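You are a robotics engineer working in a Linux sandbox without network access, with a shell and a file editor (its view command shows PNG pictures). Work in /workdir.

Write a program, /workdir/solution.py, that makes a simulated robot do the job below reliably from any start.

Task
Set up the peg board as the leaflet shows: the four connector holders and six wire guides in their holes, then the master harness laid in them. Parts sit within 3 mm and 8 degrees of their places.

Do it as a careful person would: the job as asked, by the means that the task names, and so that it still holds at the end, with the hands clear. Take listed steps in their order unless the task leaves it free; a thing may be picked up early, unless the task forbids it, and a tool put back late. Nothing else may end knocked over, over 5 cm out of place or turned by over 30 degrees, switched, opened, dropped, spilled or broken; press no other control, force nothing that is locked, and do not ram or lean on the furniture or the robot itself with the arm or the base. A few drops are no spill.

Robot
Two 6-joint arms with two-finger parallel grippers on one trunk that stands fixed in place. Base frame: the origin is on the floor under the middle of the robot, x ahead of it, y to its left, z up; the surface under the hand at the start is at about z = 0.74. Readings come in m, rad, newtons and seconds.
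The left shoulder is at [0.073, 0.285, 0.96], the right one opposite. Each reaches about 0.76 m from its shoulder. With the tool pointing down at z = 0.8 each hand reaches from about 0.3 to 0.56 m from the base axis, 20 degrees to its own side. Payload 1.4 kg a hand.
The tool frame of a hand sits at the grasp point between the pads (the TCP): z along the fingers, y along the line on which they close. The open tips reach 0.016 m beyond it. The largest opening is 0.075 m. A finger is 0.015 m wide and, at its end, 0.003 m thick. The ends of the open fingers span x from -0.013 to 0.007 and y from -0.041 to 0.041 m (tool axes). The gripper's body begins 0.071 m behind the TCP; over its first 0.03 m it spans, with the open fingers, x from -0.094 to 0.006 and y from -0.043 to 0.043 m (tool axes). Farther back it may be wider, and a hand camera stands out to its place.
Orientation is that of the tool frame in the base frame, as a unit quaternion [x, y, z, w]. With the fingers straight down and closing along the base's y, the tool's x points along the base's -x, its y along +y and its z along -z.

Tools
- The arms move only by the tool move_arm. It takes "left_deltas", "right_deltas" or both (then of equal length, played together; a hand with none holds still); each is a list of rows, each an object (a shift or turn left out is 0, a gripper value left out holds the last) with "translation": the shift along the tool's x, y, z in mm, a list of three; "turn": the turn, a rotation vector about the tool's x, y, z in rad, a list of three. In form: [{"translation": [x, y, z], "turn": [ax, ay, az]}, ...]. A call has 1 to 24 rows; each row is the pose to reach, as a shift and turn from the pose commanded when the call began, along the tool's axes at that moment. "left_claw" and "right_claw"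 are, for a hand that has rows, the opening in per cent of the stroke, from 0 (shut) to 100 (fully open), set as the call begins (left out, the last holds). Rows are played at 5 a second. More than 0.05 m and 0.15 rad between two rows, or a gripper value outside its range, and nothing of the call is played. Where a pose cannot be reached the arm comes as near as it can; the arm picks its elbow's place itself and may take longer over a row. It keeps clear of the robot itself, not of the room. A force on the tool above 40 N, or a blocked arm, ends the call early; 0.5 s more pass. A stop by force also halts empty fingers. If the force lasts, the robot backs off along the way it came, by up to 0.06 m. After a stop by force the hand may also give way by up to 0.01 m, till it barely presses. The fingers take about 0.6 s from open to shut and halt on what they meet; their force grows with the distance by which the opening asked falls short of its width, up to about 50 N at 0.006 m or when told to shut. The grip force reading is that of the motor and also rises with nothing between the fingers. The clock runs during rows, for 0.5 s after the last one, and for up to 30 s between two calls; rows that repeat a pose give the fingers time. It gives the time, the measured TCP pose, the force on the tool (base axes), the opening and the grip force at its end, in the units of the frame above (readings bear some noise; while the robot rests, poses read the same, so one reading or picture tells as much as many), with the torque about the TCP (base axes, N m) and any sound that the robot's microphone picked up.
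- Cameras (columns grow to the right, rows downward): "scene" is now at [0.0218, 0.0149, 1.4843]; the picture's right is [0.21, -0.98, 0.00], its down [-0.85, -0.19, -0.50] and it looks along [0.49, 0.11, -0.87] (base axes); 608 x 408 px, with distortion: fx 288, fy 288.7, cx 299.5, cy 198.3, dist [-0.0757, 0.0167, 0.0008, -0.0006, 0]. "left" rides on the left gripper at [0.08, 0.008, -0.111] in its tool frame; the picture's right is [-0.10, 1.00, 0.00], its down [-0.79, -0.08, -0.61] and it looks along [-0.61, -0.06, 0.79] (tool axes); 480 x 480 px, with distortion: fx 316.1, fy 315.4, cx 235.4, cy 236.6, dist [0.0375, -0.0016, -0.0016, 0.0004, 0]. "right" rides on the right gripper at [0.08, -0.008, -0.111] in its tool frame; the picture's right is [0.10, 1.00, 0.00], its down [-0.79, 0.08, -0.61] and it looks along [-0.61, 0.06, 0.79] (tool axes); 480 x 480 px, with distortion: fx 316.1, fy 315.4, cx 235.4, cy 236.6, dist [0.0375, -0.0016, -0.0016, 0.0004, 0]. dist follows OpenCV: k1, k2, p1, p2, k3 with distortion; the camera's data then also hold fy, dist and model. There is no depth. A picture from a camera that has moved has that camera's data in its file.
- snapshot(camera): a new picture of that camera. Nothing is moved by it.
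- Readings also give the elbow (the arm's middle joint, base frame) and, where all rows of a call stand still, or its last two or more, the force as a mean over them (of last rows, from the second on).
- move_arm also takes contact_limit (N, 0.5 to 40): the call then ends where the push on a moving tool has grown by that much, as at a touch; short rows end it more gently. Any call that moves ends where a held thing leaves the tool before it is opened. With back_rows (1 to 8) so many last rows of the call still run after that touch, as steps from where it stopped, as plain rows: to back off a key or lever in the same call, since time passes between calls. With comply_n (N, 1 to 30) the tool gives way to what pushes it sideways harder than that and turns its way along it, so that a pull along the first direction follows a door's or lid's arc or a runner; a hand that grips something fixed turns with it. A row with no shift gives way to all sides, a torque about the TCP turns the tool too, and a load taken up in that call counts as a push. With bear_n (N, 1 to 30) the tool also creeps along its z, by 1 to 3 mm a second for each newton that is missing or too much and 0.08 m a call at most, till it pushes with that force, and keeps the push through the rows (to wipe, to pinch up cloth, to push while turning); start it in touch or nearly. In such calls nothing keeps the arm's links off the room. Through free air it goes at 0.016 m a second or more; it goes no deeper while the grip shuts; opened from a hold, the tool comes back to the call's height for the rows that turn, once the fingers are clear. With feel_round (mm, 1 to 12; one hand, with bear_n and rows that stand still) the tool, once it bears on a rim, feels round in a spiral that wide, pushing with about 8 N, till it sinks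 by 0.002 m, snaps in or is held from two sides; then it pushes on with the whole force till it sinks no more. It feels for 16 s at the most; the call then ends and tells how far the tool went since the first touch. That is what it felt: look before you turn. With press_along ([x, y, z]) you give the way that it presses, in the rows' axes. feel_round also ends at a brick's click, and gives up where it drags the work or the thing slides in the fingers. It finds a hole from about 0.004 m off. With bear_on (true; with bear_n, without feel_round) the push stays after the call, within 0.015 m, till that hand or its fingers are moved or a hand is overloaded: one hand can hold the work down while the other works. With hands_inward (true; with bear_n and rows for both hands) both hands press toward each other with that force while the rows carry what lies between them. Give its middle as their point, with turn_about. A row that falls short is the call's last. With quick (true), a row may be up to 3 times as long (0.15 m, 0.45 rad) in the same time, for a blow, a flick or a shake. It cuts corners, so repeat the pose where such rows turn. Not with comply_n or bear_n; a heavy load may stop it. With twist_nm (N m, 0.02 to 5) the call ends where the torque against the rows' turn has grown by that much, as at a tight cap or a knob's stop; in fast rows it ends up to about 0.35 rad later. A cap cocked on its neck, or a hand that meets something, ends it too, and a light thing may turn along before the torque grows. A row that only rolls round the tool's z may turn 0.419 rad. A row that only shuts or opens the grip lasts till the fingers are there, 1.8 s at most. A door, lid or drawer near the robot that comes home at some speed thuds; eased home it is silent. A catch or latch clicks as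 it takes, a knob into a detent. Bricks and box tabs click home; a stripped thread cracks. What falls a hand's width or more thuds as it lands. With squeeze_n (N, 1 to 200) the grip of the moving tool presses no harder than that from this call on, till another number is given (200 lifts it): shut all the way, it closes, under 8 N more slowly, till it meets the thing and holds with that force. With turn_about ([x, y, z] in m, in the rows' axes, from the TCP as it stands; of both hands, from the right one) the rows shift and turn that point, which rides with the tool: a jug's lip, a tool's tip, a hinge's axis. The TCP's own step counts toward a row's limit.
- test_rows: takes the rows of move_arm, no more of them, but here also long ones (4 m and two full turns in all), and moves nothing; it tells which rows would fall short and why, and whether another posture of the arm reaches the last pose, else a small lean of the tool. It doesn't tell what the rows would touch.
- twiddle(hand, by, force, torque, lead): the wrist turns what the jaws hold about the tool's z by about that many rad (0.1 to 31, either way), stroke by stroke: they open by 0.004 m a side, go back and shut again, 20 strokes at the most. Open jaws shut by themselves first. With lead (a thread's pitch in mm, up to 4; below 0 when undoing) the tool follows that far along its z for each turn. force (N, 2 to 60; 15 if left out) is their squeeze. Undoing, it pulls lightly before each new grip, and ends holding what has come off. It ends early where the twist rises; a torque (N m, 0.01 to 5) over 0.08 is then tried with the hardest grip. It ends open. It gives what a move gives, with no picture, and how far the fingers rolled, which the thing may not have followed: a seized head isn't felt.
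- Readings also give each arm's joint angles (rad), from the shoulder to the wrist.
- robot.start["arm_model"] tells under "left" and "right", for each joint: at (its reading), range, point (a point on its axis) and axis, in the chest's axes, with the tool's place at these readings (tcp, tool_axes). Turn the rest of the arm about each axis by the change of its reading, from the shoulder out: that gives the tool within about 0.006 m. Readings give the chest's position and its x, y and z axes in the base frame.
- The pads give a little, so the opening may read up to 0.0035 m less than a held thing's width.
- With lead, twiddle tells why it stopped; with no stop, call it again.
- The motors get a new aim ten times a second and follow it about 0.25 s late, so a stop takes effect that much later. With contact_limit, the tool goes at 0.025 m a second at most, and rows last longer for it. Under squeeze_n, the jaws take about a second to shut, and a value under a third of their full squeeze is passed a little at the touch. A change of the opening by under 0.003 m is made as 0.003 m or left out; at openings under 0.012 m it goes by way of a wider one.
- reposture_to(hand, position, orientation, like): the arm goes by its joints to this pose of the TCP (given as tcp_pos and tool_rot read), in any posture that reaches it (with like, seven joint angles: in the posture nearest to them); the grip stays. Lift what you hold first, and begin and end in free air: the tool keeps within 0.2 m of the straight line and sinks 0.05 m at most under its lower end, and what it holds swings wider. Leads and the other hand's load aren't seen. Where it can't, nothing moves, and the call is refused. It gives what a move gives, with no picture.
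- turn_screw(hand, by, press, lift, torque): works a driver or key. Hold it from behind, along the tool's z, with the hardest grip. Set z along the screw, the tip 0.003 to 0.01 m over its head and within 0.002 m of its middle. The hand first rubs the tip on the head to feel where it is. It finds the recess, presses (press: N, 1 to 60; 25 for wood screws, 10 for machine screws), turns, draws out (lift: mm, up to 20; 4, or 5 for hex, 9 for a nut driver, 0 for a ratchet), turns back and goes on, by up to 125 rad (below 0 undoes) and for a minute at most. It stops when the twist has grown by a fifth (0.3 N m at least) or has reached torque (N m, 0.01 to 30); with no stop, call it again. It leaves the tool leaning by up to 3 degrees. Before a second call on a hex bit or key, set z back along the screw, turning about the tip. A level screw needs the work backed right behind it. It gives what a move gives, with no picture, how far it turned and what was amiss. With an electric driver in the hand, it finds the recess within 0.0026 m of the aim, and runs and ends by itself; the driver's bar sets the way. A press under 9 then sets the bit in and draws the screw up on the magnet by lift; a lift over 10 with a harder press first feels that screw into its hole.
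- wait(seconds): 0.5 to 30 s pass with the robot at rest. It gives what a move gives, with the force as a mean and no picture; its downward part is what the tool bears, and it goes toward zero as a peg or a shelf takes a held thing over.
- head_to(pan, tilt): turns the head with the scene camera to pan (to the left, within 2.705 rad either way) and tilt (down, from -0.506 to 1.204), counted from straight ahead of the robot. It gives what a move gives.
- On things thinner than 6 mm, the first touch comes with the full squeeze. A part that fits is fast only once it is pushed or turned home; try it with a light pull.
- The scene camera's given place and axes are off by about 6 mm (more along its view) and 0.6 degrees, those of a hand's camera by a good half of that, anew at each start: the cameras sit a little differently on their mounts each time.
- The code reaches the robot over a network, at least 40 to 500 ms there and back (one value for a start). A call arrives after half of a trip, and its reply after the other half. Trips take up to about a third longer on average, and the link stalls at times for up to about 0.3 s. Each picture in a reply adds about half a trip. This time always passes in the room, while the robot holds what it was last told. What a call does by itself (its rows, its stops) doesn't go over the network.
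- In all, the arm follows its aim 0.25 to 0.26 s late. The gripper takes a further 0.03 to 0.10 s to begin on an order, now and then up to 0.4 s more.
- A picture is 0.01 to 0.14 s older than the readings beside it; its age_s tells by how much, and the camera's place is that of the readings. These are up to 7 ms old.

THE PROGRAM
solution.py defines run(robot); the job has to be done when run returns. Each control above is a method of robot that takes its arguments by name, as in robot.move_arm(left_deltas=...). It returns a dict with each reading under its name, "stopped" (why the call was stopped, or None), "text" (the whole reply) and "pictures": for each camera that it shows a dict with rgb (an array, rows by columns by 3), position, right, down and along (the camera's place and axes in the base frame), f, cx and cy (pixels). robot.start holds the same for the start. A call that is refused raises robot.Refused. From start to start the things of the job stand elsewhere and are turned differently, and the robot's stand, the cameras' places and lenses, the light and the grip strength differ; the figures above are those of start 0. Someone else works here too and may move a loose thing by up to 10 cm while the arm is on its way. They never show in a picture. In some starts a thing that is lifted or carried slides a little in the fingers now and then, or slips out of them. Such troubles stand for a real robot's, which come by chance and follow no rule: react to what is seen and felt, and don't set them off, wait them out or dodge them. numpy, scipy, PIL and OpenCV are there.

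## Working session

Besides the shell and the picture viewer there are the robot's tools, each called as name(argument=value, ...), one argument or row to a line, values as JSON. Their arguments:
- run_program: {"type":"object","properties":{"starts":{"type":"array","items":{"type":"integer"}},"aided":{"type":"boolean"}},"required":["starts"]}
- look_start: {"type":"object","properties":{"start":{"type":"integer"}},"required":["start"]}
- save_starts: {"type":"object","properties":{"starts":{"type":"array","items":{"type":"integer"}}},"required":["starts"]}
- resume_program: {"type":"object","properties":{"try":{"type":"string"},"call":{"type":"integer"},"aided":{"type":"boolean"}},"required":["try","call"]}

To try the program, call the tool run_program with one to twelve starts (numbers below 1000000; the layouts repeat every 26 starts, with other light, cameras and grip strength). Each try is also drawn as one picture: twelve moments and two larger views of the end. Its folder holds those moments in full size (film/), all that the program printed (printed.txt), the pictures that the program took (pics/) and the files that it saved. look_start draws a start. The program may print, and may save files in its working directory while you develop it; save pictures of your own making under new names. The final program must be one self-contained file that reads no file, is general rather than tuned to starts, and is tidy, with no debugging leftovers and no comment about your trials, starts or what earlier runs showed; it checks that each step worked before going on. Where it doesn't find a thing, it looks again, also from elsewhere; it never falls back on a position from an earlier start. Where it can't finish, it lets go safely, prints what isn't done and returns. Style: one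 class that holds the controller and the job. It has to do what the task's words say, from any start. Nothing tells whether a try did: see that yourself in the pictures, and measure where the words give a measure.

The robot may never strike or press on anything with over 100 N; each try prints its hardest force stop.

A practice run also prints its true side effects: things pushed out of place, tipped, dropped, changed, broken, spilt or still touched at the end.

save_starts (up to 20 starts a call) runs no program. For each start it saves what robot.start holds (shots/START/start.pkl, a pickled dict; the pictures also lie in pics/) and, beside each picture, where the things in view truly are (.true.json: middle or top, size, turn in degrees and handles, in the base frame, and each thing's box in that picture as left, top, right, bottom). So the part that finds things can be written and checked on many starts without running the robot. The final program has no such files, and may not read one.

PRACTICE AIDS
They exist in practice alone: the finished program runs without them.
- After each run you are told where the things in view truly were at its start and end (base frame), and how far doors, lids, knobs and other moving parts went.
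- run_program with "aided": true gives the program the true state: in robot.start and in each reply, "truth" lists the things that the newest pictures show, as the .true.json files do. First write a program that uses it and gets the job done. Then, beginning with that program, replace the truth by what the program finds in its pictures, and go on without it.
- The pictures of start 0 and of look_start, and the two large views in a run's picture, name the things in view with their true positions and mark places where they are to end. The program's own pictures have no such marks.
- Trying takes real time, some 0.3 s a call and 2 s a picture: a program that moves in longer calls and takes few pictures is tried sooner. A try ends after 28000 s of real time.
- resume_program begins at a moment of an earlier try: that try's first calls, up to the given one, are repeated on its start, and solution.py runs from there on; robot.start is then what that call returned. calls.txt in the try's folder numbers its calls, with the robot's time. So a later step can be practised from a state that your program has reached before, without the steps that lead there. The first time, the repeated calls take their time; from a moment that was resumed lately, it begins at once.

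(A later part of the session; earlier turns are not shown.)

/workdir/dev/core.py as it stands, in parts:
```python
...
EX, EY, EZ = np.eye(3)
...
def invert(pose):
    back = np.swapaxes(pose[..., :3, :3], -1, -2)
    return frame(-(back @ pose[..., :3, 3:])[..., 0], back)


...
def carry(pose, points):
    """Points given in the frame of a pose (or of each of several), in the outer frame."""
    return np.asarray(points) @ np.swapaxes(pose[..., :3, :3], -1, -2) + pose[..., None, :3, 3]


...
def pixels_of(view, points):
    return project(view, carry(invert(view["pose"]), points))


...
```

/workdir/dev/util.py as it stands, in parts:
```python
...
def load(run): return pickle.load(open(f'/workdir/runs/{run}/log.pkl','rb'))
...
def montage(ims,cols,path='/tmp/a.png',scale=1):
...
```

```bash
cd /workdir/dev; cat src/00_head.py src/30_class.py src/31_arm.py
```

```text
"""Sets up the harness peg board: four connector holders, six wire guides, then the master harness.

All places are kept in a world frame that is tied to the board. The board's holes serve as a
calibration target for the arms, parts are found by fitting their shapes to the hand cameras'
pictures, and a grasp planner turns lying parts upright, by way of a spare hole where needed.
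"""
import itertools

import cv2
import numpy as np
from scipy.spatial import ConvexHull, cKDTree
from scipy.spatial.transform import Rotation

cv2.setNumThreads(1)

HANDS = ("right", "left")
SIDE = {"right": 1.0, "left": -1.0}
EX, EY, EZ = np.eye(3)
DOWN = np.diag([-1.0, 1.0, -1.0])

# The arm: joint ranges, the TCP as seen from the wrist's centre, and the posture out of the way.
JOINT_LOW = np.array([-1.9, -1.535, 0.035, -1.535, 0.035, -2.059])
JOINT_HIGH = np.array([1.9, 2.059, 3.054, 1.535, 3.106, 2.059])
WRIST_TO_TCP = np.array([0.044, 0.0, 0.1663])
PARKED = np.array([-1.15, -0.05, 1.7, 1.3, np.pi / 2, 0.0])
FULL_OPENING = 0.075

# Spread of the arm's unknown errors: joint zeros, camera mount, arm base, sag, play, gear ratio.
CALIBRATION_SPREAD = np.r_[0.01, 0.015, 0.015, 0.04, 0.04, 0.04, [0.015] * 3, [0.004] * 3,
                           [0.015] * 3, [0.012] * 3, 1e-6, 0.0012, 0.0008, 0.006, 0.004, 0.002,
                           0.002, 0.001, 0.0007, 0.0007, 0.0007, 0.0007, [0.004] * 6]
CALIBRATION_MEAN = np.r_[np.zeros(18), 0.0, 0.001, 0.0, 0.01, 0.001, 0.001,
                         -0.0036, -0.001, -0.0002, -0.0008, -0.001, -0.001, np.zeros(6)]

# The board: its holes are named by column letter and row number, as printed on it.
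BENCH_Z = 0.74
BOARD_Z = 0.76
PITCH = 0.05
HOLE_NAMES = [c + r for r in "12345" for c in "ABCDEFG"]
HOLE_GRID = np.array([[(r - 2) * PITCH, (3 - c) * PITCH, 0.0] for r in range(5) for c in range(7)])


def unit(v):
    v = np.asarray(v, float)
    return v / np.maximum(np.linalg.norm(v, axis=-1, keepdims=True), 1e-12)


def turn(vector):
    """Rotation matrices of rotation vectors."""
    vector = np.array(vector, float)
    return Rotation.from_rotvec(vector.reshape(-1, 3)).as_matrix().reshape(vector.shape[:-1] + (3, 3))


def turn_vector(matrix):
    matrix = np.array(matrix, float)
    return Rotation.from_matrix(matrix.reshape(-1, 3, 3)).as_rotvec().reshape(matrix.shape[:-2] + (3,))


def about(axis, angle):
    """Rotation matrices about the coordinate axis with this index."""
    angle = np.asarray(angle, float)
    i, j = (axis + 1) % 3, (axis + 2) % 3
    out = np.zeros(angle.shape + (3, 3))
    out[..., axis, axis] = 1.0
    out[..., i, i] = out[..., j, j] = np.cos(angle)
    out[..., j, i] = np.sin(angle)
    out[..., i, j] = -out[..., j, i]
    return out


def frame(position=(0.0, 0.0, 0.0), rotation=np.eye(3)):
    position, rotation = np.asarray(position, float), np.asarray(rotation, float)
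    out = np.zeros(np.broadcast_shapes(position.shape[:-1], rotation.shape[:-2]) + (4, 4))
    out[..., :3, :3], out[..., :3, 3], out[..., 3, 3] = rotation, position, 1.0
    return out


def invert(pose):
    back = np.swapaxes(pose[..., :3, :3], -1, -2)
    return frame(-(back @ pose[..., :3, 3:])[..., 0], back)


def nudge(step):
    """The pose of a step given as rotation vector and shift."""
    step = np.asarray(step, float)
    return frame(step[..., 3:], turn(step[..., :3]))


def step_between(a, b):
    """The step, in the axes of pose a, that leads to pose b."""
    delta = invert(a) @ b
    return np.concatenate([turn_vector(delta[..., :3, :3]), delta[..., :3, 3]], -1)


def carry(pose, points):
    """Points given in the frame of a pose (or of each of several), in the outer frame."""
    return np.asarray(points) @ np.swapaxes(pose[..., :3, :3], -1, -2) + pose[..., None, :3, 3]


def shifted(pose, shift):
    return frame(shift) @ pose


def arm_chain(hand, q):
    """Tool pose, and a point on and the direction of each joint's axis, at joint angles q."""
    q, side = np.asarray(q, float), SIDE[hand]
    plane = about(2, side * q[..., 0])
    upper = plane @ about(1, q[..., 1])
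    fore = upper @ about(1, q[..., 2] - np.pi / 2)
    wrist = fore @ about(1, q[..., 3] - np.pi / 2)
    tool = wrist @ about(0, side * (np.pi / 2 - q[..., 4])) @ about(2, -side * q[..., 5]) @ DOWN
    root = np.array([0.06, -0.3 * side, 0.96]) + 0.0 * plane[..., 0]
    shoulder = root + 0.02 * plane[..., 0]
    elbow = shoulder + 0.264 * upper[..., 2]
    knuckle = elbow + fore @ [0.245, 0.0, 0.06]
    centre = knuckle - 0.074 * wrist[..., 2]
    points = np.stack([root, shoulder, elbow, knuckle, centre, centre], -2)
    across = plane[..., 1]
    axes = np.stack([side * plane[..., 2], across, across, across, -side * wrist[..., 0], side * tool[..., 2]], -2)
    return frame(centre + tool @ WRIST_TO_TCP, tool), points, axes


def arm_jacobian(hand, q):
    tool, points, axes = arm_chain(hand, q)
    return np.vstack([np.cross(axes, tool[:3, 3] - points).T, axes.T])


def arm_joints(hand, tool):
    """Joint angles, elbow up, for tool poses; beyond the reach the elbow's angle leaves its range."""
    side, rotation = SIDE[hand], tool[..., :3, :3]
    centre = tool[..., :3, 3] - rotation @ WRIST_TO_TCP - [0.06, -0.3 * side, 0.96]
    heading = np.arctan2(centre[..., 1], centre[..., 0])
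    local = about(2, -heading) @ rotation
    sway = np.arcsin(np.clip(-local[..., 1, 2], -1, 1))
    pitch = np.arctan2(-local[..., 0, 2], -local[..., 2, 2])
    rest = about(0, sway) @ about(1, -pitch) @ local @ DOWN
    roll = -np.arctan2(rest[..., 1, 0], rest[..., 0, 0])
    out = np.hypot(centre[..., 0], centre[..., 1]) - 0.02 + 0.074 * np.sin(pitch)
    up = centre[..., 2] + 0.074 * np.cos(pitch)
    upper, fore = 0.264, np.hypot(0.245, 0.06)
    cosine = (out ** 2 + up ** 2 - upper ** 2 - fore ** 2) / (2 * upper * fore)
    bend = np.arccos(np.clip(cosine, -1, 1))
    q1 = np.arctan2(out, up) - np.arctan2(fore * np.sin(bend), upper + fore * np.cos(bend))
    q2 = bend + np.arctan2(0.06, 0.245)
    q3 = (pitch - q1 - q2) % (2 * np.pi) - np.pi
    return np.stack([side * heading, q1, np.where(cosine > 1, -1.0, q2), q3, np.pi / 2 + side * sway, side * roll], -1)


def joint_room(q):
    """How far postures are from the joints' limits and from a stretched elbow, in rad."""
    room = np.minimum(q - JOINT_LOW, JOINT_HIGH - q).min(-1)
    return np.minimum(room, (q[..., 2] - 0.4) / 2)


def joint_loads(tool, points, axes):
    """The torque that the arm's weight puts on each joint."""
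    p = np.moveaxis(points, -2, 0)
    masses = [(1, 1.4, (p[1] + p[2]) / 2), (2, 1.0, (p[2] + p[3]) / 2), (3, 0.45, (p[3] + p[4]) / 2),
              (4, 0.4, p[4]), (5, 0.7, carry(tool, [[-0.035, 0.0, -0.09]])[..., 0, :])]
    loads = np.zeros(points.shape[:-1])
    for link, mass, centre in masses:
        lever = centre[..., None, :] - points
        torque = 9.81 * mass * (lever[..., 0] * axes[..., 1] - lever[..., 1] * axes[..., 0])
        loads += torque * (np.arange(6) <= link)
    return loads


def camera_mount(hand):
    side = SIDE[hand]
    along = unit([-0.6091, 0.0597 * side, 0.7909])
    right = unit([0.0975 * side, 0.9952, 0.0])
    down = unit(np.cross(along, right))
    return frame([0.0804, -0.008 * side, -0.111], np.array([np.cross(down, along), down, along]).T)


def calibrated_camera(hand, q, drive, errors):
    """Where the hand's camera truly is at joint readings q, with the joints driven in directions drive."""
    zero, mount, base, sag, play, ratio = (errors[..., i:i + 6] for i in range(0, 36, 6))
    true_q = q + zero + sag * joint_loads(*arm_chain(hand, q)) + play * drive + ratio * (q - [0, 0.4, 1.6, 0.9, 1.57, 0])
    pivot = frame([0.4, -0.1 * SIDE[hand], BOARD_Z])
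    return pivot @ nudge(base) @ invert(pivot) @ arm_chain(hand, true_q)[0] @ camera_mount(hand) @ nudge(mount)


def project(lens, points):
    """Pixels of points that are given in the camera's frame."""
    depth = np.maximum(points[..., 2], 0.01)
    x, y = points[..., 0] / depth, points[..., 1] / depth
    k1, k2, p1, p2 = lens["dist"][:4]
    r2 = np.minimum(x * x + y * y, 3.0)
    gain = 1 + k1 * r2 + k2 * r2 * r2
    return np.stack([lens["f"] * (x * gain + 2 * p1 * x * y + p2 * (r2 + 2 * x * x)) + lens["cx"],
                     lens["fy"] * (y * gain + p1 * (r2 + 2 * y * y) + 2 * p2 * x * y) + lens["cy"]], -1)


def pixels_of(view, points):
    return project(view, carry(invert(view["pose"]), points))


def sight_lines(lens, pixels):
    """Directions, in the camera's frame, in which these pixels look."""
    matrix = np.array([[lens["f"], 0, lens["cx"]], [0, lens["fy"], lens["cy"]], [0, 0, 1.0]])
    flat = cv2.undistortPoints(np.array(pixels, float).reshape(-1, 1, 2), matrix, np.array(lens["dist"], float))
    return np.c_[flat.reshape(-1, 2), np.ones(len(flat))]


def points_at_height(view, pixels, height):
    lines = sight_lines(view, pixels) @ view["pose"][:3, :3].T
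    origin = view["pose"][:3, 3]
    return origin + lines * ((height - origin[2]) / np.minimum(lines[:, 2], -1e-3))[:, None]


def sample(image, pixels):
    """Values of a picture at fractional pixels; pixels has the shape (rows, columns, 2)."""
    return cv2.remap(image, np.ascontiguousarray(pixels, np.float32), None, cv2.INTER_LINEAR,
                     borderMode=cv2.BORDER_REPLICATE)


class Trouble(Exception):
    """A step did not work; the job looks again and plans anew."""


class PegBoardJob:
    """The controller of both arms and the job that they do."""

    def __init__(self, robot):
        self.robot = robot
        self.state = robot.start
        self.command = {hand: None for hand in HANDS}
        self.opening = {hand: FULL_OPENING for hand in HANDS}
        self.drive = {hand: np.zeros(6) for hand in HANDS}
        self.lead = {hand: np.array([[0.005, 0.016, 0.014, 0.011, 0.011, 0.009]] * 2) for hand in HANDS}
        self.errors = {hand: CALIBRATION_MEAN.copy() for hand in HANDS}
        self.fixes = {hand: [] for hand in HANDS}
        self.mount = {hand: camera_mount(hand) for hand in HANDS}
        self.board = None

    # ---------------------------------------------------------------- the arms

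    def call(self, control, **arguments):
        reply = getattr(self.robot, control)(**arguments)
        if "clock" in reply:
            self.state = reply
        return reply

    def joints(self, hand):
        """The joint readings, refined by the finer reading of the TCP."""
        q = np.delete(np.array(self.state[hand + "_joint angles"], float), 2)
        jacobian = arm_jacobian(hand, q)[:3]
        miss = np.array(self.state[hand + "_tcp_pos"]) - arm_chain(hand, q)[0][:3, 3]
        return q + jacobian.T @ np.linalg.solve(jacobian @ jacobian.T + 0.01 * np.eye(3), miss)

    def width(self, hand):
        return float(self.state[hand + "_width"])

    def tool_at(self, hand, q, drive=0.0):
        return calibrated_camera(hand, q, drive, self.errors[hand]) @ invert(self.mount[hand])

    def tool(self, hand):
        """The true pose of the tool in the world frame."""
        return self.tool_at(hand, self.joints(hand), self.drive[hand])

    def joints_for(self, hand, tool, drive=0.0, rounds=3):
        """The joint readings at which the tool truly has these poses."""
        q = arm_joints(hand, tool)
        for _ in range(rounds):
            near = np.clip(q, JOINT_LOW + [0, 0, 0.25, 0, 0, 0], JOINT_HIGH)
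            q = arm_joints(hand, tool @ invert(self.tool_at(hand, near, drive)) @ arm_chain(hand, near)[0])
        return q

    def take_command(self, hand):
        """Makes the commanded pose known by ordering the pose that the arm has; needs free air."""
        q = np.clip(self.joints(hand), JOINT_LOW + 0.01, JOINT_HIGH - 0.01)
        self.command[hand] = tool = arm_chain(hand, q)[0]
        try:
            self.call("reposture_to", hand=hand, position=tool[:3, 3].tolist(), like=np.insert(q, 2, 0.0).tolist(),
                      orientation=Rotation.from_matrix(tool[:3, :3]).as_quat().tolist())
        except self.robot.Refused:
            pass

    def play(self, hand, aims, **options):
        """Commands these joint angles, one a row; tells whether the arm was stopped or fell short."""
        poses = list(arm_chain(hand, np.clip(aims, JOINT_LOW + 0.002, JOINT_HIGH - 0.002))[0])
        path, last = [], self.command[hand]
        for pose in poses:
            step = step_between(last, pose)
            count = int(max(np.linalg.norm(step[:3]) / 0.14, np.linalg.norm(step[3:]) / 0.047)) + 1
            path += [last @ nudge(step * (i + 1) / count) for i in range(count)]
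            last = pose
        options[hand + "_claw"] = float(np.clip(100 * self.opening[hand] / FULL_OPENING, 0, 100))
        while path:
            count = min(len(path), 20)
            steps = step_between(self.command[hand], np.array(path[:count]))
            rows = [{"translation": (1000 * s[3:]).tolist(), "turn": s[:3].tolist()} for s in steps]
            before = self.joints(hand)
            reply = self.call("move_arm", **{hand + "_deltas": rows}, **options)
            self.command[hand], path = path[count - 1], path[count:]
            self.drive[hand] = np.clip(self.drive[hand] + (self.joints(hand) - before) / 0.003, -1, 1)
            if reply["stopped"] or "out of reach" in reply["text"]:
                self.command[hand] = arm_chain(hand, self.joints(hand))[0]
                return True
        return False

    def follow(self, hand, postures, rest=1, **options):
        """Moves through postures with the command leading each joint by what its friction takes."""
        start = self.joints(hand)
        postures = np.array(postures, float).reshape(-1, 6)
        moves = np.diff(np.vstack([start, postures]), axis=0)
        way = np.clip(moves / 0.0015, -1, 1)
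        aims = postures + way * np.where(way > 0, self.lead[hand][0], self.lead[hand][1])
        return self.play(hand, np.vstack([aims] + [aims[-1:]] * rest), **options)

    @staticmethod
    def joint_path(hand, corners, pace=1.0):
        """Postures, one a row, along straight lines in joint space; they ease in and out."""
        corners = np.array(corners, float)
        dense = np.vstack([np.linspace(a, b, 20, endpoint=False) for a, b in zip(corners, corners[1:])] + [corners[-1:]])
        poses = arm_chain(hand, dense)[0]
        steps = step_between(poses[:-1], poses[1:])
        cost = np.maximum(np.linalg.norm(steps[:, :3], axis=1) / 0.125, np.linalg.norm(steps[:, 3:], axis=1) / 0.04)
        along = np.r_[0.0, np.cumsum(cost / pace + 1e-9)]
        count = int(along[-1]) + 3
        weights = np.minimum(1.0, np.minimum(0.5 * (np.arange(count) + 1), 0.33 * (count - np.arange(count))))
        marks = np.cumsum(weights) / weights.sum() * along[-1]
        return np.array([np.interp(marks, along, column) for column in dense.T]).T
```

```bash
cd /workdir/dev; cat src/32_board.py spy.py exp1.py build.py util.py
```

```text
    # ---------------------------------------------------------------- pictures and calibration

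    def look(self, camera):
        """A new picture with the camera's pose in the world frame; the board's holes correct that pose."""
        view = dict(self.call("snapshot", camera=camera)["pictures"][camera])
        left, _, right = np.linalg.svd(np.array([view["right"], view["down"], view["along"]], float).T)
        view.update(camera=camera, pose=frame(view["position"], left @ right), fixed=False)
        view["holes"] = self.dark_spots(view)
        if camera in HANDS:
            q = arm_joints(camera, view["pose"] @ invert(camera_mount(camera)))
            view.update(q=q, drive=self.drive[camera].copy(), width=self.width(camera))
            view["pose"] = calibrated_camera(camera, q, view["drive"], self.errors[camera])
        if self.board is not None:
            self.fix_on_board(view)
        if camera in HANDS:
            view["tool"] = view["pose"] @ invert(self.mount[camera])
        return view

    @staticmethod
    def dark_spots(view):
        """Centres of the small black spots on a light ground."""
        near = view["camera"] in HANDS
        grey = view["rgb"].max(2).astype(np.float32)
        size = 35 if near else 11
        ground = cv2.morphologyEx(cv2.GaussianBlur(grey, (0, 0), 1.0), cv2.MORPH_CLOSE, np.ones((size, size), np.uint8))
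        ratio = grey / np.maximum(ground, 1.0)
        dark, soft = (0.24, 0.32) if near else (0.5, 0.7)
        count, labels, boxes, _ = cv2.connectedComponentsWithStats(((ratio < dark) & (ground > 45)).astype(np.uint8))
        spots = []
        for label in range(1, count):
            x, y, w, h, area = boxes[label]
            if not (8 if near else 2) <= area <= 900 or min(x, y, grey.shape[1] - x - w, grey.shape[0] - y - h) < 3:
                continue
            window = np.s_[max(y - 5, 0):y + h + 5, max(x - 5, 0):x + w + 5]
            spot = (labels[window] == label).astype(np.uint8)
            grown = [cv2.dilate(spot, np.ones((n, n), np.uint8)) > 0 for n in (3, 5, 9)]
            if (ratio[window][grown[2] & ~grown[1]] > 0.68).mean() < 0.62:
                continue
            weight = np.clip((soft - ratio[window]) / (soft - 0.12), 0, 1) * grown[0]
            rows, columns = np.indices(spot.shape)
            spots.append([(weight * columns).sum() / weight.sum() + window[1].start,
                          (weight * rows).sum() / weight.sum() + window[0].start])
        return np.array(spots).reshape(-1, 2)

    @staticmethod
    def fit_camera(view, pose, points, spread, gates):
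        """Refines a camera pose on dark spots at known points; gives it with the matches and their information."""
        tree, start, fit = cKDTree(view["holes"]), pose, None
        for gate in gates:
            local = carry(invert(pose), points)
            distance, nearest = tree.query(project(view, local))
            found = (distance < gate) & (local[:, 2] > 0.05)
            if found.sum() < 3:
                return None
            for _ in range(3):
                trials = pose @ nudge(np.vstack([np.zeros(6), 1e-5 * np.eye(6)]))
                pixels = project(view, carry(invert(trials), points[found])).reshape(7, -1)
                miss = view["holes"][nearest[found]].ravel() - pixels[0]
                slope = (pixels[1:] - pixels[0]) / 1e-5
                weighted = slope / (0.2 ** 2 * (1 + (miss / (0.3 * gate)) ** 2))
                information = weighted @ slope.T
                pull = step_between(pose, start) / spread ** 2
                pose = pose @ nudge(np.linalg.solve(information + np.diag(spread ** -2.0), weighted @ miss + pull))
            fit = {"pose": pose, "found": found, "information": information}
        return fit

    def fix_on_board(self, view):
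        """Corrects a view's pose by the board's holes, and lets the arm's calibration learn from it."""
        if len(view["holes"]) < 4:
            return
        camera, points = view["camera"], carry(self.board, HOLE_GRID)
        known = camera in HANDS and len(self.fixes[camera]) >= 4
        if known:
            fit = self.fit_camera(view, view["pose"], points, np.r_[[0.012] * 3, [0.004] * 3], (10, 4, 1.5, 1.0))
        else:
            span = np.radians(np.arange(-8, 8.1, 1.0) if camera in HANDS else np.arange(-2, 2.1, 0.5))
            trials = view["pose"] @ frame(rotation=turn(list(itertools.product(span, span, span[::2]))))
            distance = cKDTree(view["holes"]).query(project(view, carry(invert(trials), points)))[0]
            order = np.argsort(-np.exp(-distance ** 2 / (50 if camera in HANDS else 8)).sum(1))[:60:4]
            spread = np.r_[[0.1] * 3, [0.03] * 3] if camera in HANDS else np.r_[[0.02] * 3, [0.012] * 3]
            gates = (10, 5, 2.5, 1.2) if camera in HANDS else (5, 2.5, 1.5)
            fits = [f for f in (self.fit_camera(view, trials[i], points, spread, gates) for i in order) if f]
            fits = [f for f in fits if np.linalg.norm(f["pose"][:3, 3] - view["pose"][:3, 3]) < 0.038]
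            fit = max(fits, key=lambda f: f["found"].sum(), default=None)
        if fit is None or fit["found"].sum() < (5 if known else 12):
            return
        view.update(pose=fit["pose"], fixed=True, found=fit["found"])
        if camera in HANDS:
            noise = np.linalg.inv(fit["information"] + np.eye(6)) + np.diag(np.r_[[0.0015] * 3, [0.0004] * 3] ** 2)
            self.fixes[camera].append((view["q"], view["drive"], fit["pose"], np.linalg.cholesky(np.linalg.inv(noise)).T))
            self.calibrate(camera)

    def calibrate(self, hand):
        """Fits the arm's errors to all the camera poses that the board has given."""
        q, drive, poses, weights = (np.array(column) for column in zip(*self.fixes[hand][-70:]))
        errors, count = self.errors[hand], len(CALIBRATION_MEAN)
        for _ in range(4 if len(q) < 6 else 1):
            trials = errors + np.vstack([np.zeros(count), 1e-6 * np.eye(count)])
            steps = step_between(poses, calibrated_camera(hand, q, drive, trials[:, None]))
            miss = (weights @ steps[..., None]).reshape(count + 1, -1)
            slope = (miss[1:] - miss[0]) / 1e-6
            trust = 1 / (1 + (miss[0].reshape(-1, 6) ** 2).mean(1) / 9) if len(q) >= 6 else np.ones(len(q))
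            weighted = slope * np.repeat(trust, 6)
            pull = (errors - CALIBRATION_MEAN) / CALIBRATION_SPREAD ** 2
            errors = errors - np.linalg.solve(weighted @ slope.T + np.diag(CALIBRATION_SPREAD ** -2.0), weighted @ miss[0] + pull)
        self.errors[hand] = errors

    @staticmethod
    def match_lattice(points, lattice, pitch, tolerance):
        """The level pose of a lattice of holes that explains most of these points, and how many."""
        if len(points) < 4:
            return None, 0
        tree, best = cKDTree(points[:, :2]), (None, 0)
        for i, j in sorted(tree.query_pairs(1.08 * pitch)):
            edge = points[j] - points[i]
            if np.linalg.norm(edge) < 0.92 * pitch:
                continue
            for quarter in (0, 1):
                rotation = about(2, (np.arctan2(edge[1], edge[0]) + quarter * np.pi / 2 + np.pi / 2) % np.pi - np.pi / 2)
                poses = frame(points[i] - lattice @ rotation.T, rotation)
                distance = tree.query(carry(poses, lattice)[..., :2])[0]
                score = np.exp(-(distance / (2 * tolerance)) ** 2).sum(1)
                if score.max() > best[1]:
                    best = poses[score.argmax()], score.max()
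        pose, found = best[0], np.zeros(1, bool)
        for gate in (3, 2, 1) if pose is not None else ():
            distance, nearest = tree.query(carry(pose, lattice)[:, :2])
            found = distance < gate * tolerance
            if found.sum() < 3:
                return None, 0
            model, seen = lattice[found], points[nearest[found]]
            a, b = model - model.mean(0), seen - seen.mean(0)
            rotation = about(2, np.arctan2(np.cross(a, b)[:, 2].sum(), (a * b).sum()))
            pose = frame(seen.mean(0) - rotation @ model.mean(0), rotation)
        return pose, int(found.sum())

    def find_board(self):
        """Finds the board in the scene camera's picture; that fixes the world frame."""
        for pan, tilt in ((-0.15, 1.05), (0.2, 1.15), (-0.5, 0.95)):
            self.call("head_to", pan=pan, tilt=tilt)
            self.call("wait", seconds=0.5)
            view = self.look("scene")
            if len(view["holes"]) >= 20:
                pose, count = self.match_lattice(points_at_height(view, view["holes"], BOARD_Z), HOLE_GRID, PITCH, 0.007)
                if count >= 27:
                    self.board = pose
                    return
        raise Trouble("the peg board was not found")

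    def viewpoint(self, hand, target, distance, azimuth, elevation, aim=(0.0, -0.3), roll=0.0):
        """Tool poses whose camera sees the target from these directions, at the picture's place aim."""
        azimuth, elevation, roll = np.broadcast_arrays(azimuth, elevation, roll)
        along = np.stack([np.cos(azimuth) * np.cos(elevation), np.sin(azimuth) * np.cos(elevation), -np.sin(elevation)], -1)
        right = np.stack([-np.sin(azimuth), np.cos(azimuth), 0 * azimuth], -1)
        sight = np.stack([right, np.cross(along, right), along], -1) @ about(2, roll + 0.1 * SIDE[hand])
        rotation = sight @ about(0, np.arctan(aim[1])) @ about(1, -np.arctan(aim[0]))
        return frame(target - np.asarray(distance)[..., None] * along, rotation) @ invert(self.mount[hand])

import pickle, time, os
np.set_printoptions(precision=4, suppress=True, linewidth=200)
class Spy(PegBoardJob):
    def __init__(s, robot):
        super().__init__(robot); s.f=open('log.txt','w'); s.nv=0; s.nc=0; os.makedirs('v',exist_ok=True)
    def log(s,*a): print('[%d %.0f]'%(s.nc,s.state['clock']),*a,file=s.f,flush=True)
    def call(s,control,**kw):
        s.nc+=1
        r=super().call(control,**kw)
        if r.get('truth'): s.truth=r['truth']
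        if r.get('stopped') or 'reach' in r['text']: s.log('STOP',control,r.get('stopped'),[l for l in r['text'].split('\n') if 'reach' in l])
        return r
    def look(s,camera):
        n={h:len(s.fixes[h]) for h in HANDS}; err={h:s.errors[h].copy() for h in HANDS}
        v=super().look(camera); s.nv+=1; v['id']=s.nv
        d={k:x for k,x in v.items() if k!='rgb'}; d['truth']=getattr(s,'truth',None); d['board']=s.board; d['call']=s.nc; d['mount']=s.mount.get(camera)
        pickle.dump(d,open('v/%04d.pkl'%s.nv,'wb')); cv2.imwrite('v/%04d.png'%s.nv,v['rgb'][:,:,::-1])
        msg=''
        if camera in HANDS and v['fixed']:
            pre=calibrated_camera(camera,v['q'],v['drive'],err[camera])@invert(s.mount[camera]); e=step_between(pre,v['tool'])
            msg='holes %d pred err mm %s deg %.2f'%(v['found'].sum(),np.round(pre[:3,:3]@e[3:]*1000,1),np.degrees(np.linalg.norm(e[:3])))
        s.log('view',s.nv,camera,v['fixed'],msg)
        return v
def run(robot):
    s=Spy(robot); tr=robot.start['truth']
    def go(h,q):
        s.follow(h,s.joint_path(h,[s.joints(h),q]),rest=2)
    for h in HANDS: s.take_command(h); go(h,PARKED)
    s.find_board(); s.log(s.board); s.look('scene')
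    bc=s.board[:3,3]
    def low(T): return carry(T,[[x,y,z] for x,z in[(0,0.016),(-0.094,-0.07),(0.105,-0.1)] for y in(-.06,.06)])[...,2].min(-1)
    def cal(h):
        for az,el,d,dy,ro in [(0,65,.3,0,0),(60,60,.28,0,0),(-60,60,.28,0,0),(110,55,.25,-.05,0),(30,35,.25,-.1,0),(-30,75,.24,-.1,0.5),(0,30,.25,0.05,-.4),(90,75,.25,-.12,0.3),(75,35,.3,-.1,0),(-10,50,.22,-.1,0)]:
            T=s.viewpoint(h,bc+[-0.02,dy*SIDE[h],0],d,np.radians(az*SIDE[h]),np.radians(el),roll=ro)
            q=s.joints_for(h,T)
            if joint_room(q)<0.1 or low(T)<0.83: s.log('skip',az,el,q,low(T)); continue
            go(h,q); s.look(h)
    cal('left'); go('left',PARKED); cal('right')
    s.log(s.errors)
    h='right'
    things=[t for t in tr if t['name'] in('wire guide','connector holder') and np.hypot(t['centre'][0]-0.06,t['centre'][1]+0.3)<0.56]
    off=bc-[round((bc[0]+0.015)/0.05)*0.05-0.015,round((bc[1]-0.02)/0.05)*0.05+0.02,0.76]; s.log('off',off)
    home=np.array([0,0.2,1.6,1.1,1.57,0])
    for t in things[:7]:
        c=np.array(t['centre'])+off; s.log('thing',t)
        for az in range(-135,136,45):
            for el,d in((70,0.13),(45,0.125),(25,0.15)):
                T=s.viewpoint(h,c,d,np.radians(az),np.radians(el),aim=(0,-0.45)); q=s.joints_for(h,T)
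                if joint_room(q)<0.1 or low(T)<0.808: continue
                T0=s.tool(h); up=[s.joints_for(h,shifted(X,[0,0,0.04])) for X in(T0,T)]
                if min(joint_room(u) for u in up)<0.03: continue
                path=s.joint_path(h,[s.joints(h),*up,q])
                if low(s.tool_at(h,path)).min()<0.803: continue
                s.follow(h,path,rest=2); s.look(h)
    go(h,s.joints_for(h,shifted(s.tool(h),[0,0,0.05]))); go(h,home); go(h,PARKED)
    c=np.array([bc[0]-0.07,bc[1]+0.0,0.90])
    TL=s.viewpoint('left',c+[0,0,0.06],0.27,np.radians(-90),np.radians(12),aim=(0,-0.35)); q=s.joints_for('left',TL); s.log('TL',TL,q,low(TL))
    if joint_room(q)>0.05 and low(TL)>0.82:
        go('left',q); s.look('left'); s.log('gripper views')
        for yaw in (0,45,90,135,-45,-90):
            T=frame(c+about(2,np.radians(yaw))@[-0.02,0,0],about(2,np.radians(yaw))@DOWN); q=s.joints_for(h,T)
            if joint_room(q)<0.05: continue
            go(h,q)
            for o in (0.075,0.03):
                s.opening[h]=o; s.follow(h,[q],rest=4); s.look(h); s.look('left')
import glob, sys
parts=[open(f).read() for f in sorted(glob.glob('/workdir/dev/src/*.py'))]
core=''.join(parts)
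open('/workdir/dev/core.py','w').write(core)
if len(sys.argv)>1:
    extra=''.join(open('/workdir/dev/'+f).read() for f in sys.argv[1:])
    open('/workdir/solution.py','w').write(core+'\n'+extra)
else:
    open('/workdir/solution.py','w').write(core)
import pickle, numpy as np, cv2
from kin import *
np.set_printoptions(precision=4, suppress=True, linewidth=170)
def load(run): return pickle.load(open(f'/workdir/runs/{run}/log.pkl','rb'))
def shots(log,cam=None):
    out=[]
    for e in log[1:]:
        if e[0]=='snapshot' and (cam is None or e[1]['camera']==cam):
            out.append((e[2]['pictures'][e[1]['camera']],e[4],e[3],e[2].get('truth')))
    return out
def montage(ims,cols,path='/tmp/a.png',scale=1):
    ims=[cv2.resize(i,None,fx=scale,fy=scale,interpolation=cv2.INTER_CUBIC if scale>1 else cv2.INTER_AREA) if scale!=1 else i for i in ims]
    h=max(i.shape[0] for i in ims); w=max(i.shape[1] for i in ims)
    W=np.zeros((h*((len(ims)+cols-1)//cols),w*cols,3),np.uint8)
    for k,i in enumerate(ims):
        if i.ndim==2: i=np.dstack([i]*3)
        W[k//cols*h:k//cols*h+i.shape[0],k%cols*w:k%cols*w+i.shape[1]]=i
    cv2.imwrite(path,W[:,:,::-1])
```

```bash
cd /workdir; cat runs/007_start13/log.txt | cut -c1-200 | grep -v "^\[.*skip" | head -70; echo; cat runs/007_start11/log.txt | cut -c1-200| grep -v "^\[.*skip" | head -70
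```

```text
[7 12] view 1 scene False 
[7 12] [[ 1.     -0.0073  0.      0.4365]
 [ 0.0073  1.      0.     -0.0692]
 [ 0.      0.      1.      0.76  ]
 [ 0.      0.      0.      1.    ]]
[8 12] view 2 scene True 
[11 19] view 3 left True holes 25 pred err mm [2.4 6.7 9.4] deg 1.58
[13 22] view 4 left True holes 26 pred err mm [6.  3.9 0. ] deg 0.53
[15 26] view 5 left True holes 24 pred err mm [-3.2  1.8  0.7] deg 0.35
[17 30] view 6 left True holes 22 pred err mm [ 0.1 -0.8 -0.5] deg 0.29
[19 33] view 7 left True holes 19 pred err mm [ 0.2  0.7 -0.3] deg 0.17
[23 44] view 8 right True holes 29 pred err mm [3.5 2.3 2.9] deg 2.38
[25 47] view 9 right True holes 24 pred err mm [ 1.7 -5.1 -0.6] deg 0.50
[28 53] view 10 right True holes 24 pred err mm [ 1.2 -0.9 -1. ] deg 0.12
[31 60] view 11 right True holes 27 pred err mm [ 1.4  0.5 -0.5] deg 0.27
[33 64] view 12 right True holes 25 pred err mm [-0.2  1.  -2. ] deg 0.31
[35 69] view 13 right True holes 15 pred err mm [-0.4 -0.5  0.1] deg 0.15
[38 75] view 14 right True holes 25 pred err mm [ 1.1  0.9 -0.1] deg 0.36
[40 78] view 15 right True holes 27 pred err mm [-0.5 -0.3 -0.5] deg 0.17
[40 78] {'right': array([ 0.0041, -0.0027,  0.0044,  0.041 ,  0.0235,  0.0167, -0.001 , -0.0005,  0.0007,  0.001 , -0.0017, -0.0043,  0.    , -0.0109,  0.011 ,  0.0181,  0.0077,  0.0002,  0.    ,  0.0
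        0.0084,  0.0018,  0.001 , -0.0026, -0.0014, -0.0002, -0.0013, -0.0016, -0.0011,  0.0007, -0.0004, -0.0002,  0.0009, -0.0023,  0.0001]), 'left': array([-0.0024, -0.0029,  0.004 , -0.0199,  0.01
        0.0108,  0.002 ,  0.001 , -0.0024, -0.0009, -0.0004, -0.0006, -0.0013, -0.0009,  0.0011, -0.0001, -0.0001,  0.0017, -0.0014, -0.0014])}
[40 78] off [0.0015 0.0108 0.    ]
[40 78] thing {'name': 'wire guide', 'centre': [0.609, -0.228, 0.768], 'size': [0.016, 0.028, 0.056], 'yaw': 142.0, 'tilt': 0, 'foot_top_z': [0.74, 0.796]}
[40 78] thing {'name': 'wire guide', 'centre': [0.425, -0.282, 0.755], 'size': [0.016, 0.028, 0.056], 'yaw': -90.0, 'tilt': 66, 'foot_top_z': [0.735, 0.775]}
[40 78] thing {'name': 'wire guide', 'centre': [0.358, -0.288, 0.768], 'size': [0.016, 0.028, 0.056], 'yaw': -177.0, 'tilt': 0, 'foot_top_z': [0.74, 0.796]}
[40 78] thing {'name': 'wire guide', 'centre': [0.464, -0.498, 0.768], 'size': [0.016, 0.028, 0.056], 'yaw': -57.0, 'tilt': 0, 'foot_top_z': [0.74, 0.796]}
[40 78] thing {'name': 'connector holder', 'centre': [0.375, -0.516, 0.761], 'size': [0.036, 0.034, 0.042], 'yaw': -156.0, 'tilt': 0, 'foot_top_z': [0.74, 0.782]}
[40 78] thing {'name': 'connector holder', 'centre': [0.267, -0.226, 0.757], 'size': [0.036, 0.034, 0.042], 'yaw': 67.0, 'tilt': 46, 'foot_top_z': [0.73, 0.784]}
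[40 78] thing {'name': 'connector holder', 'centre': [0.313, -0.511, 0.761], 'size': [0.036, 0.034, 0.042], 'yaw': -69.0, 'tilt': 0, 'foot_top_z': [0.74, 0.782]}
[43 87] TL [[-0.1913  0.981  -0.0316  0.3705]
 [ 0.5013  0.07   -0.8625  0.0584]
 [-0.8439 -0.1808 -0.5051  1.0294]
 [ 0.      0.      0.      1.    ]] [ 0.3852  0.1549  1.6847  0.7815  0.6022 -0.7293] 0.9804185086218196
[46 93] view 16 left False 
[46 93] gripper views
[49 100] view 17 right True holes 27 pred err mm [0.1 0.7 0.2] deg 0.10
[50 100] view 18 left False 
[52 102] view 19 right True holes 28 pred err mm [0.  0.3 0.1] deg 0.05
[53 102] view 20 left False 
[56 106] view 21 right True holes 22 pred err mm [-0.7 -0.3  0.1] deg 0.19
[57 106] view 22 left False 
[59 109] view 23 right True holes 23 pred err mm [-0.1 -0.  -0.3] deg 0.17
[60 109] view 24 left False 
[63 114] view 25 right True holes 21 pred err mm [-0.3 -0.2  0. ] deg 0.06
[64 114] view 26 left False 
[66 116] view 27 right True holes 22 pred err mm [ 0.2  0.2 -0.3] deg 0.06
[67 116] view 28 left False 
[70 120] view 29 right True holes 19 pred err mm [-0.5 -0.5 -0.3] deg 0.05
[71 120] view 30 left False 
[73 122] view 31 right True holes 19 pred err mm [-0.5  0.1 -0.1] deg 0.09
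[74 122] view 32 left False 
[78 132] view 33 right True holes 24 pred err mm [0.1 0.4 0.1] deg 0.02
[79 132] view 34 left False 
[81 134] view 35 right True holes 22 pred err mm [-0.1 -0.  -0.4] deg 0.10
[82 134] view 36 left False 

[8 14] view 1 scene False 
[8 14] [[ 1.     -0.0032  0.      0.3755]
 [ 0.0032  1.      0.     -0.0187]
 [ 0.      0.      1.      0.76  ]
 [ 0.      0.      0.      1.    ]]
[9 14] view 2 scene True 
[12 20] view 3 left True holes 32 pred err mm [ 4.   5.9 -2.8] deg 2.90
[14 24] view 4 left True holes 23 pred err mm [-4.2 -3.6  0.1] deg 0.46
[16 28] view 5 left True holes 22 pred err mm [-1.8 -0.4  0.5] deg 0.15
[18 32] view 6 left True holes 20 pred err mm [ 3.  -1.3 -1.4] deg 0.49
[20 36] view 7 left True holes 16 pred err mm [0.7 0.2 0.2] deg 0.32
[22 41] view 8 left True holes 20 pred err mm [-0.1  0.4 -0.3] deg 0.24
[24 44] view 9 left True holes 20 pred err mm [-0.3 -0.2 -0.3] deg 0.06
[29 57] view 10 right True holes 29 pred err mm [-0.   2.8 -0.3] deg 1.83
[31 60] view 11 right True holes 24 pred err mm [3.  4.8 0.4] deg 0.21
[33 64] view 12 right True holes 24 pred err mm [-1.1  0.5  0.6] deg 0.15
[35 68] view 13 right True holes 24 pred err mm [ 0.9 -0.   0.4] deg 0.53
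[37 73] view 14 right True holes 15 pred err mm [-1.2 -0.8 -0.3] deg 0.16
[40 80] view 15 right True holes 22 pred err mm [ 0.9  0.6 -0.2] deg 0.29
[42 83] view 16 right True holes 21 pred err mm [-0.7 -0.6 -0.4] deg 0.20
[42 83] {'right': array([ 0.0027,  0.0045,  0.0045, -0.0126,  0.0048, -0.0067, -0.0037, -0.0064,  0.0009, -0.0033,  0.0031,  0.0023, -0.0008, -0.0221,  0.0027, -0.001 ,  0.006 ,  0.0044,  0.    ,  0.0
        0.009 ,  0.0018,  0.001 , -0.0031, -0.0008, -0.0001, -0.0009, -0.0017, -0.0011, -0.0003, -0.0005,  0.0001,  0.0002, -0.0025, -0.0001]), 'left': array([ 0.0012, -0.0018,  0.0048,  0.0172,  0.02
        0.0106,  0.002 ,  0.001 , -0.0026, -0.0014,  0.0001, -0.0012, -0.0013, -0.0008, -0.0001, -0.0002, -0.0006,  0.0016, -0.0017, -0.0007])}
[42 83] off [-0.0095  0.0113  0.    ]
[42 83] thing {'name': 'wire guide', 'centre': [0.452, -0.5, 0.768], 'size': [0.016, 0.028, 0.056], 'yaw': 167.0, 'tilt': 0, 'foot_top_z': [0.74, 0.796]}
[42 83] thing {'name': 'wire guide', 'centre': [0.237, -0.261, 0.768], 'size': [0.016, 0.028, 0.056], 'yaw': -165.0, 'tilt': 0, 'foot_top_z': [0.74, 0.796]}
[42 83] thing {'name': 'wire guide', 'centre': [0.449, -0.244, 0.768], 'size': [0.016, 0.028, 0.056], 'yaw': 131.0, 'tilt': 0, 'foot_top_z': [0.74, 0.796]}
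[42 83] thing {'name': 'wire guide', 'centre': [0.477, -0.48, 0.748], 'size': [0.016, 0.028, 0.056], 'yaw': -56.0, 'tilt': 90, 'foot_top_z': [0.74, 0.756]}
[42 83] thing {'name': 'wire guide', 'centre': [0.24, -0.477, 0.768], 'size': [0.016, 0.028, 0.056], 'yaw': -61.0, 'tilt': 0, 'foot_top_z': [0.74, 0.796]}
[42 83] thing {'name': 'connector holder', 'centre': [0.379, -0.466, 0.757], 'size': [0.036, 0.034, 0.042], 'yaw': 13.0, 'tilt': 90, 'foot_top_z': [0.74, 0.774]}
[42 83] thing {'name': 'connector holder', 'centre': [0.351, -0.244, 0.758], 'size': [0.036, 0.034, 0.042], 'yaw': 92.0, 'tilt': 90, 'foot_top_z': [0.74, 0.776]}
[45 92] TL [[-0.1913  0.981  -0.0316  0.3095]
 [ 0.5013  0.07   -0.8625  0.1088]
 [-0.8439 -0.1808 -0.5051  1.0294]
 [ 0.      0.      0.      1.    ]] [ 0.2354 -0.0744  1.9067  0.9555  0.532  -0.9433] 0.9804185086218196
[48 99] view 17 left False 
[48 99] gripper views
[52 107] view 18 right True holes 27 pred err mm [ 0.4  0.2 -0.1] deg 0.06
[53 107] view 19 left False 
[55 109] view 20 right True holes 26 pred err mm [-0.4  0.3  0.1] deg 0.05
[56 109] view 21 left False 
[59 115] view 22 right True holes 21 pred err mm [ 0.1 -0.1 -0.2] deg 0.05
[60 115] view 23 left False 
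[62 118] view 24 right True holes 20 pred err mm [ 0.2 -0.6 -0.3] deg 0.19
[63 118] view 25 left False 
[66 123] view 26 right True holes 16 pred err mm [-0.5  0.2 -0.1] deg 0.12
[67 123] view 27 left False 
[69 125] view 28 right True holes 18 pred err mm [-0.2  0.4  0.1] deg 0.10
[70 125] view 29 left False 
[73 131] view 30 right True holes 18 pred err mm [ 0.   0.  -0.3] deg 0.09
[74 131] view 31 left False 
[76 133] view 32 right True holes 17 pred err mm [-0.2  0.  -0. ] deg 0.13
[77 133] view 33 left False 
[81 143] view 34 right True holes 26 pred err mm [ 0.4 -0.1  0.1] deg 0.04
[82 143] view 35 left False 
[84 146] view 36 right True holes 21 pred err mm [0.3 0.1 0.1] deg 0.06
[85 146] view 37 left False 
```

```bash
cd /workdir/dev; python3 -c "
from util import *
import glob
ims=[cv2.imread(f'/workdir/runs/007_start8/v/{i:04d}.png')[:,:,::-1] for i in (13,15,17,19,23,27,31,35,37)]
montage(ims,3)
"
```

```text
(no output)
```

View /tmp/a.png

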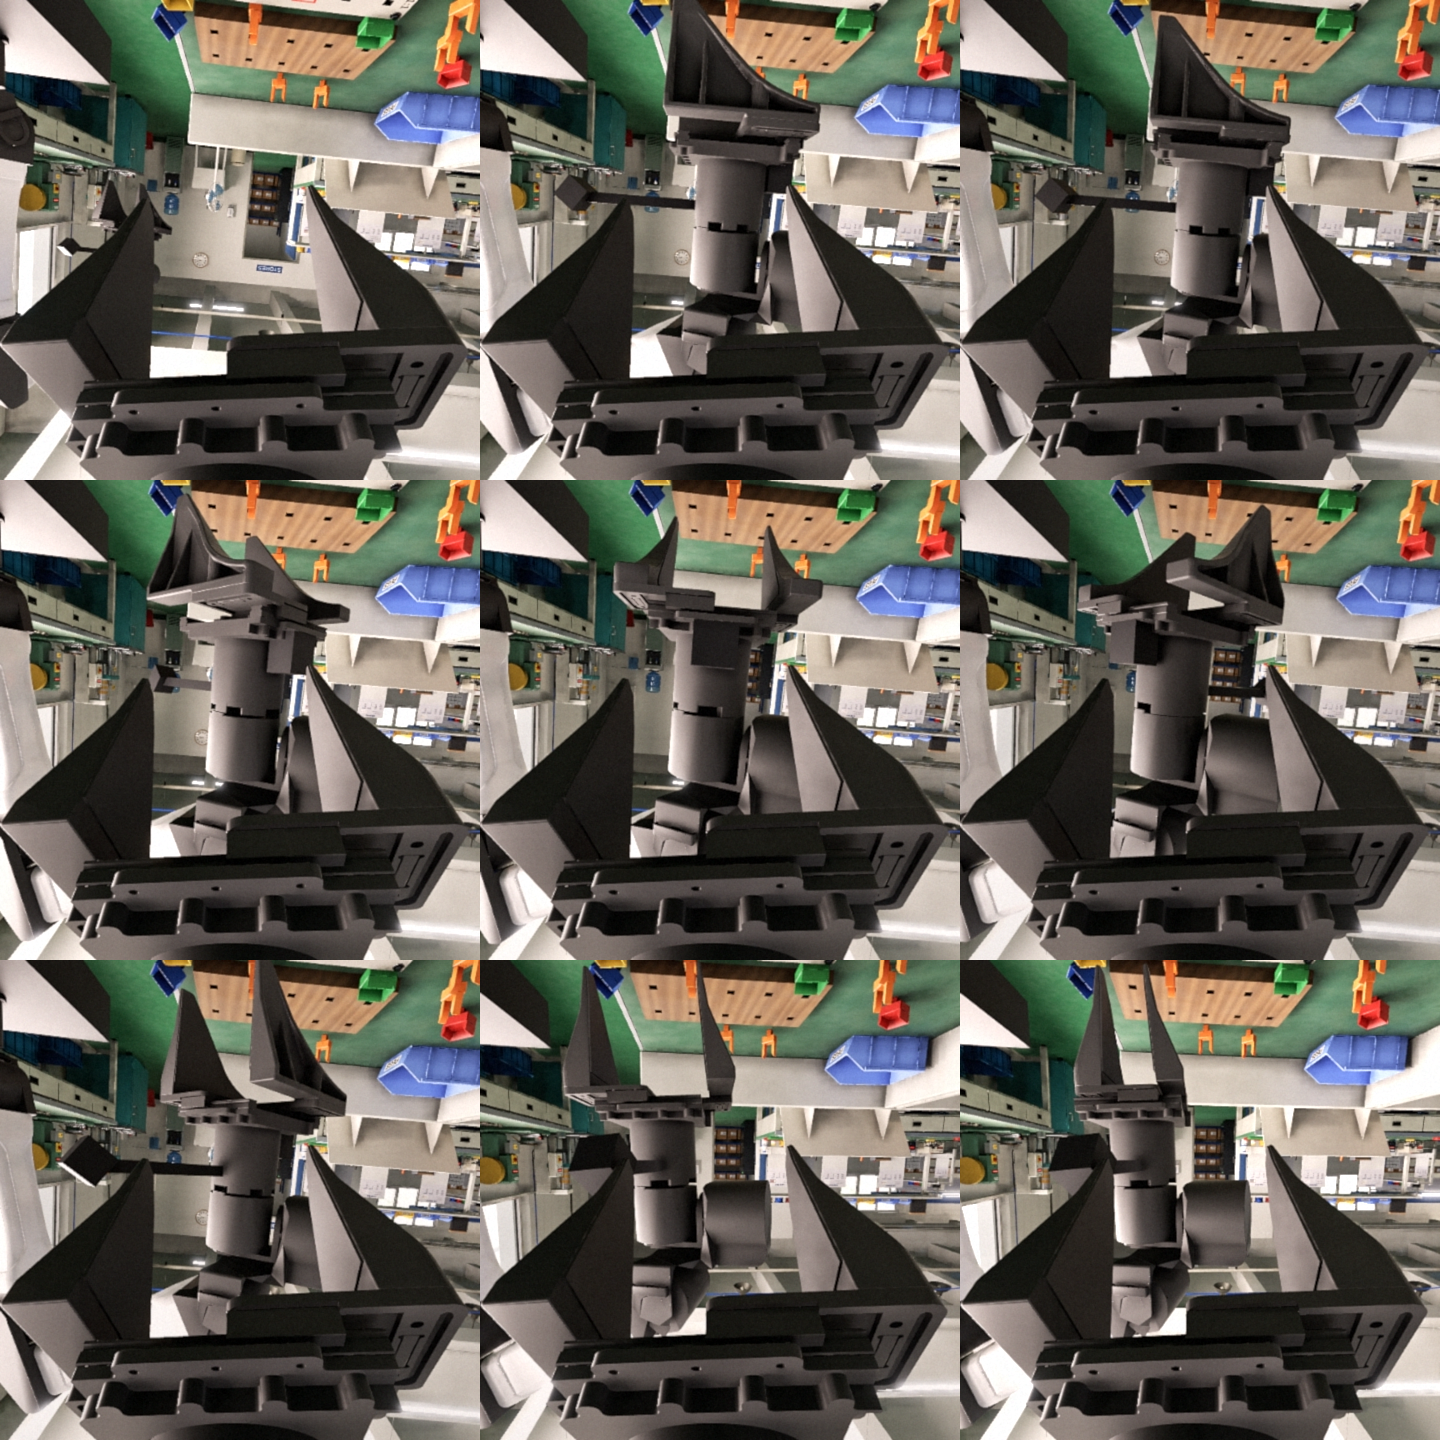

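```bash
cd /workdir/dev; cat > dv.py <<'EOF'
import pickle, glob, numpy as np, cv2
from core import *
np.set_printoptions(precision=4, suppress=True, linewidth=170)
def view(run,i):
    v=pickle.load(open(f'/workdir/runs/{run}/v/{i:04d}.pkl','rb')); v['rgb']=cv2.imread(f'/workdir/runs/{run}/v/{i:04d}.png')[:,:,::-1].copy(); return v
def nviews(run): return len(glob.glob(f'/workdir/runs/{run}/v/*.pkl'))
def montage(ims,cols,path='/tmp/a.png',scale=1):
    ims=[cv2.resize(i,None,fx=scale,fy=scale,interpolation=cv2.INTER_CUBIC if scale>1 else cv2.INTER_AREA) if scale!=1 else i for i in ims]
    h=max(i.shape[0] for i in ims); w=max(i.shape[1] for i in ims)
    W=np.zeros((h*((len(ims)+cols-1)//cols),w*cols,3),np.uint8)
    for k,i in enumerate(ims):
        if i.ndim==2: i=np.dstack([i]*3)
        W[k//cols*h:k//cols*h+i.shape[0],k%cols*w:k%cols*w+i.shape[1]]=i
    cv2.imwrite(path,W[:,:,::-1])
def rect(v,T,o,eu,ev,ur,vr,res,grid=0.01,gamma=1.0,lab=2):
    """rectify onto the plane o+u*eu+v*ev (in frame T)"""
    us=np.arange(ur[0],ur[1],res); vs=np.arange(vr[0],vr[1],res)
    P=np.asarray(o)+us[None,:,None]*np.asarray(eu)+vs[:,None,None]*np.asarray(ev)
    px=pixels_of(v,carry(T,P.reshape(-1,3))).reshape(len(vs),len(us),2)
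    im=cv2.remap(v['rgb'],px.astype(np.float32),None,cv2.INTER_CUBIC)
    im=(255*(im/255.)**gamma).astype(np.uint8)
    if grid:
        ov=im.copy()
        for k in range(int(np.ceil(ur[0]/grid)),int(ur[1]/grid)+1):
            x=int(round((k*grid-ur[0])/res)); cv2.line(ov,(x,0),(x,len(vs)),(0,255,255) if k%5 else (255,0,255),1)
        for k in range(int(np.ceil(vr[0]/grid)),int(vr[1]/grid)+1):
            y=int(round((k*grid-vr[0])/res)); cv2.line(ov,(0,y),(len(us),y),(0,255,255) if k%5 else (255,0,255),1)
        im=cv2.addWeighted(im,0.7,ov,0.3,0)
        for k in range(int(np.ceil(ur[0]/grid)),int(ur[1]/grid)+1):
            if k%lab==0: cv2.putText(im,'%.0f'%(k*grid*1000),(int((k*grid-ur[0])/res)-8,12),0,0.36,(255,255,0),1)
        for k in range(int(np.ceil(vr[0]/grid)),int(vr[1]/grid)+1):
            if k%lab==0: cv2.putText(im,'%.0f'%(k*grid*1000),(0,int((k*grid-vr[0])/res)+4),0,0.36,(255,255,0),1)
    return im
EOF
python3 -c "
from dv import *
run='007_start11'
for i in range(18,38,2):
    r=view(run,i); l=view(run,i+1); print(i,r['width'],(invert(r['tool'])@l['pose'])[:3,3])
r=view(run,20); l=view(run,21)
a=rect(l,r['tool'],[0,0.015*np.sign((invert(r['tool'])@l['pose'])[1,3]),0],EX,EZ,(-.13,.13),(-.27,.04),0.0003,gamma=0.6)
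r=view(run,34); l=view(run,35)
b=rect(l,r['tool'],[0.005,0,0],EY,EZ,(-.12,.12),(-.27,.04),0.0003,gamma=0.6)
montage([a,b],2)
"
```

```text
18 0.075 [-0.0193  0.2652 -0.1101]
20 0.03 [-0.0194  0.2655 -0.1109]
22 0.0744 [-0.2058  0.189  -0.1127]
24 0.0297 [-0.2056  0.1889 -0.1127]
26 0.0747 [-0.2843  0.0013 -0.1181]
28 0.0297 [-0.284   0.0013 -0.1174]
30 0.075 [-0.2078 -0.1857 -0.1148]
32 0.03 [-0.2079 -0.1864 -0.1161]
34 0.0747 [ 0.1661  0.1867 -0.1109]
36 0.0306 [ 0.1659  0.187  -0.1112]
```

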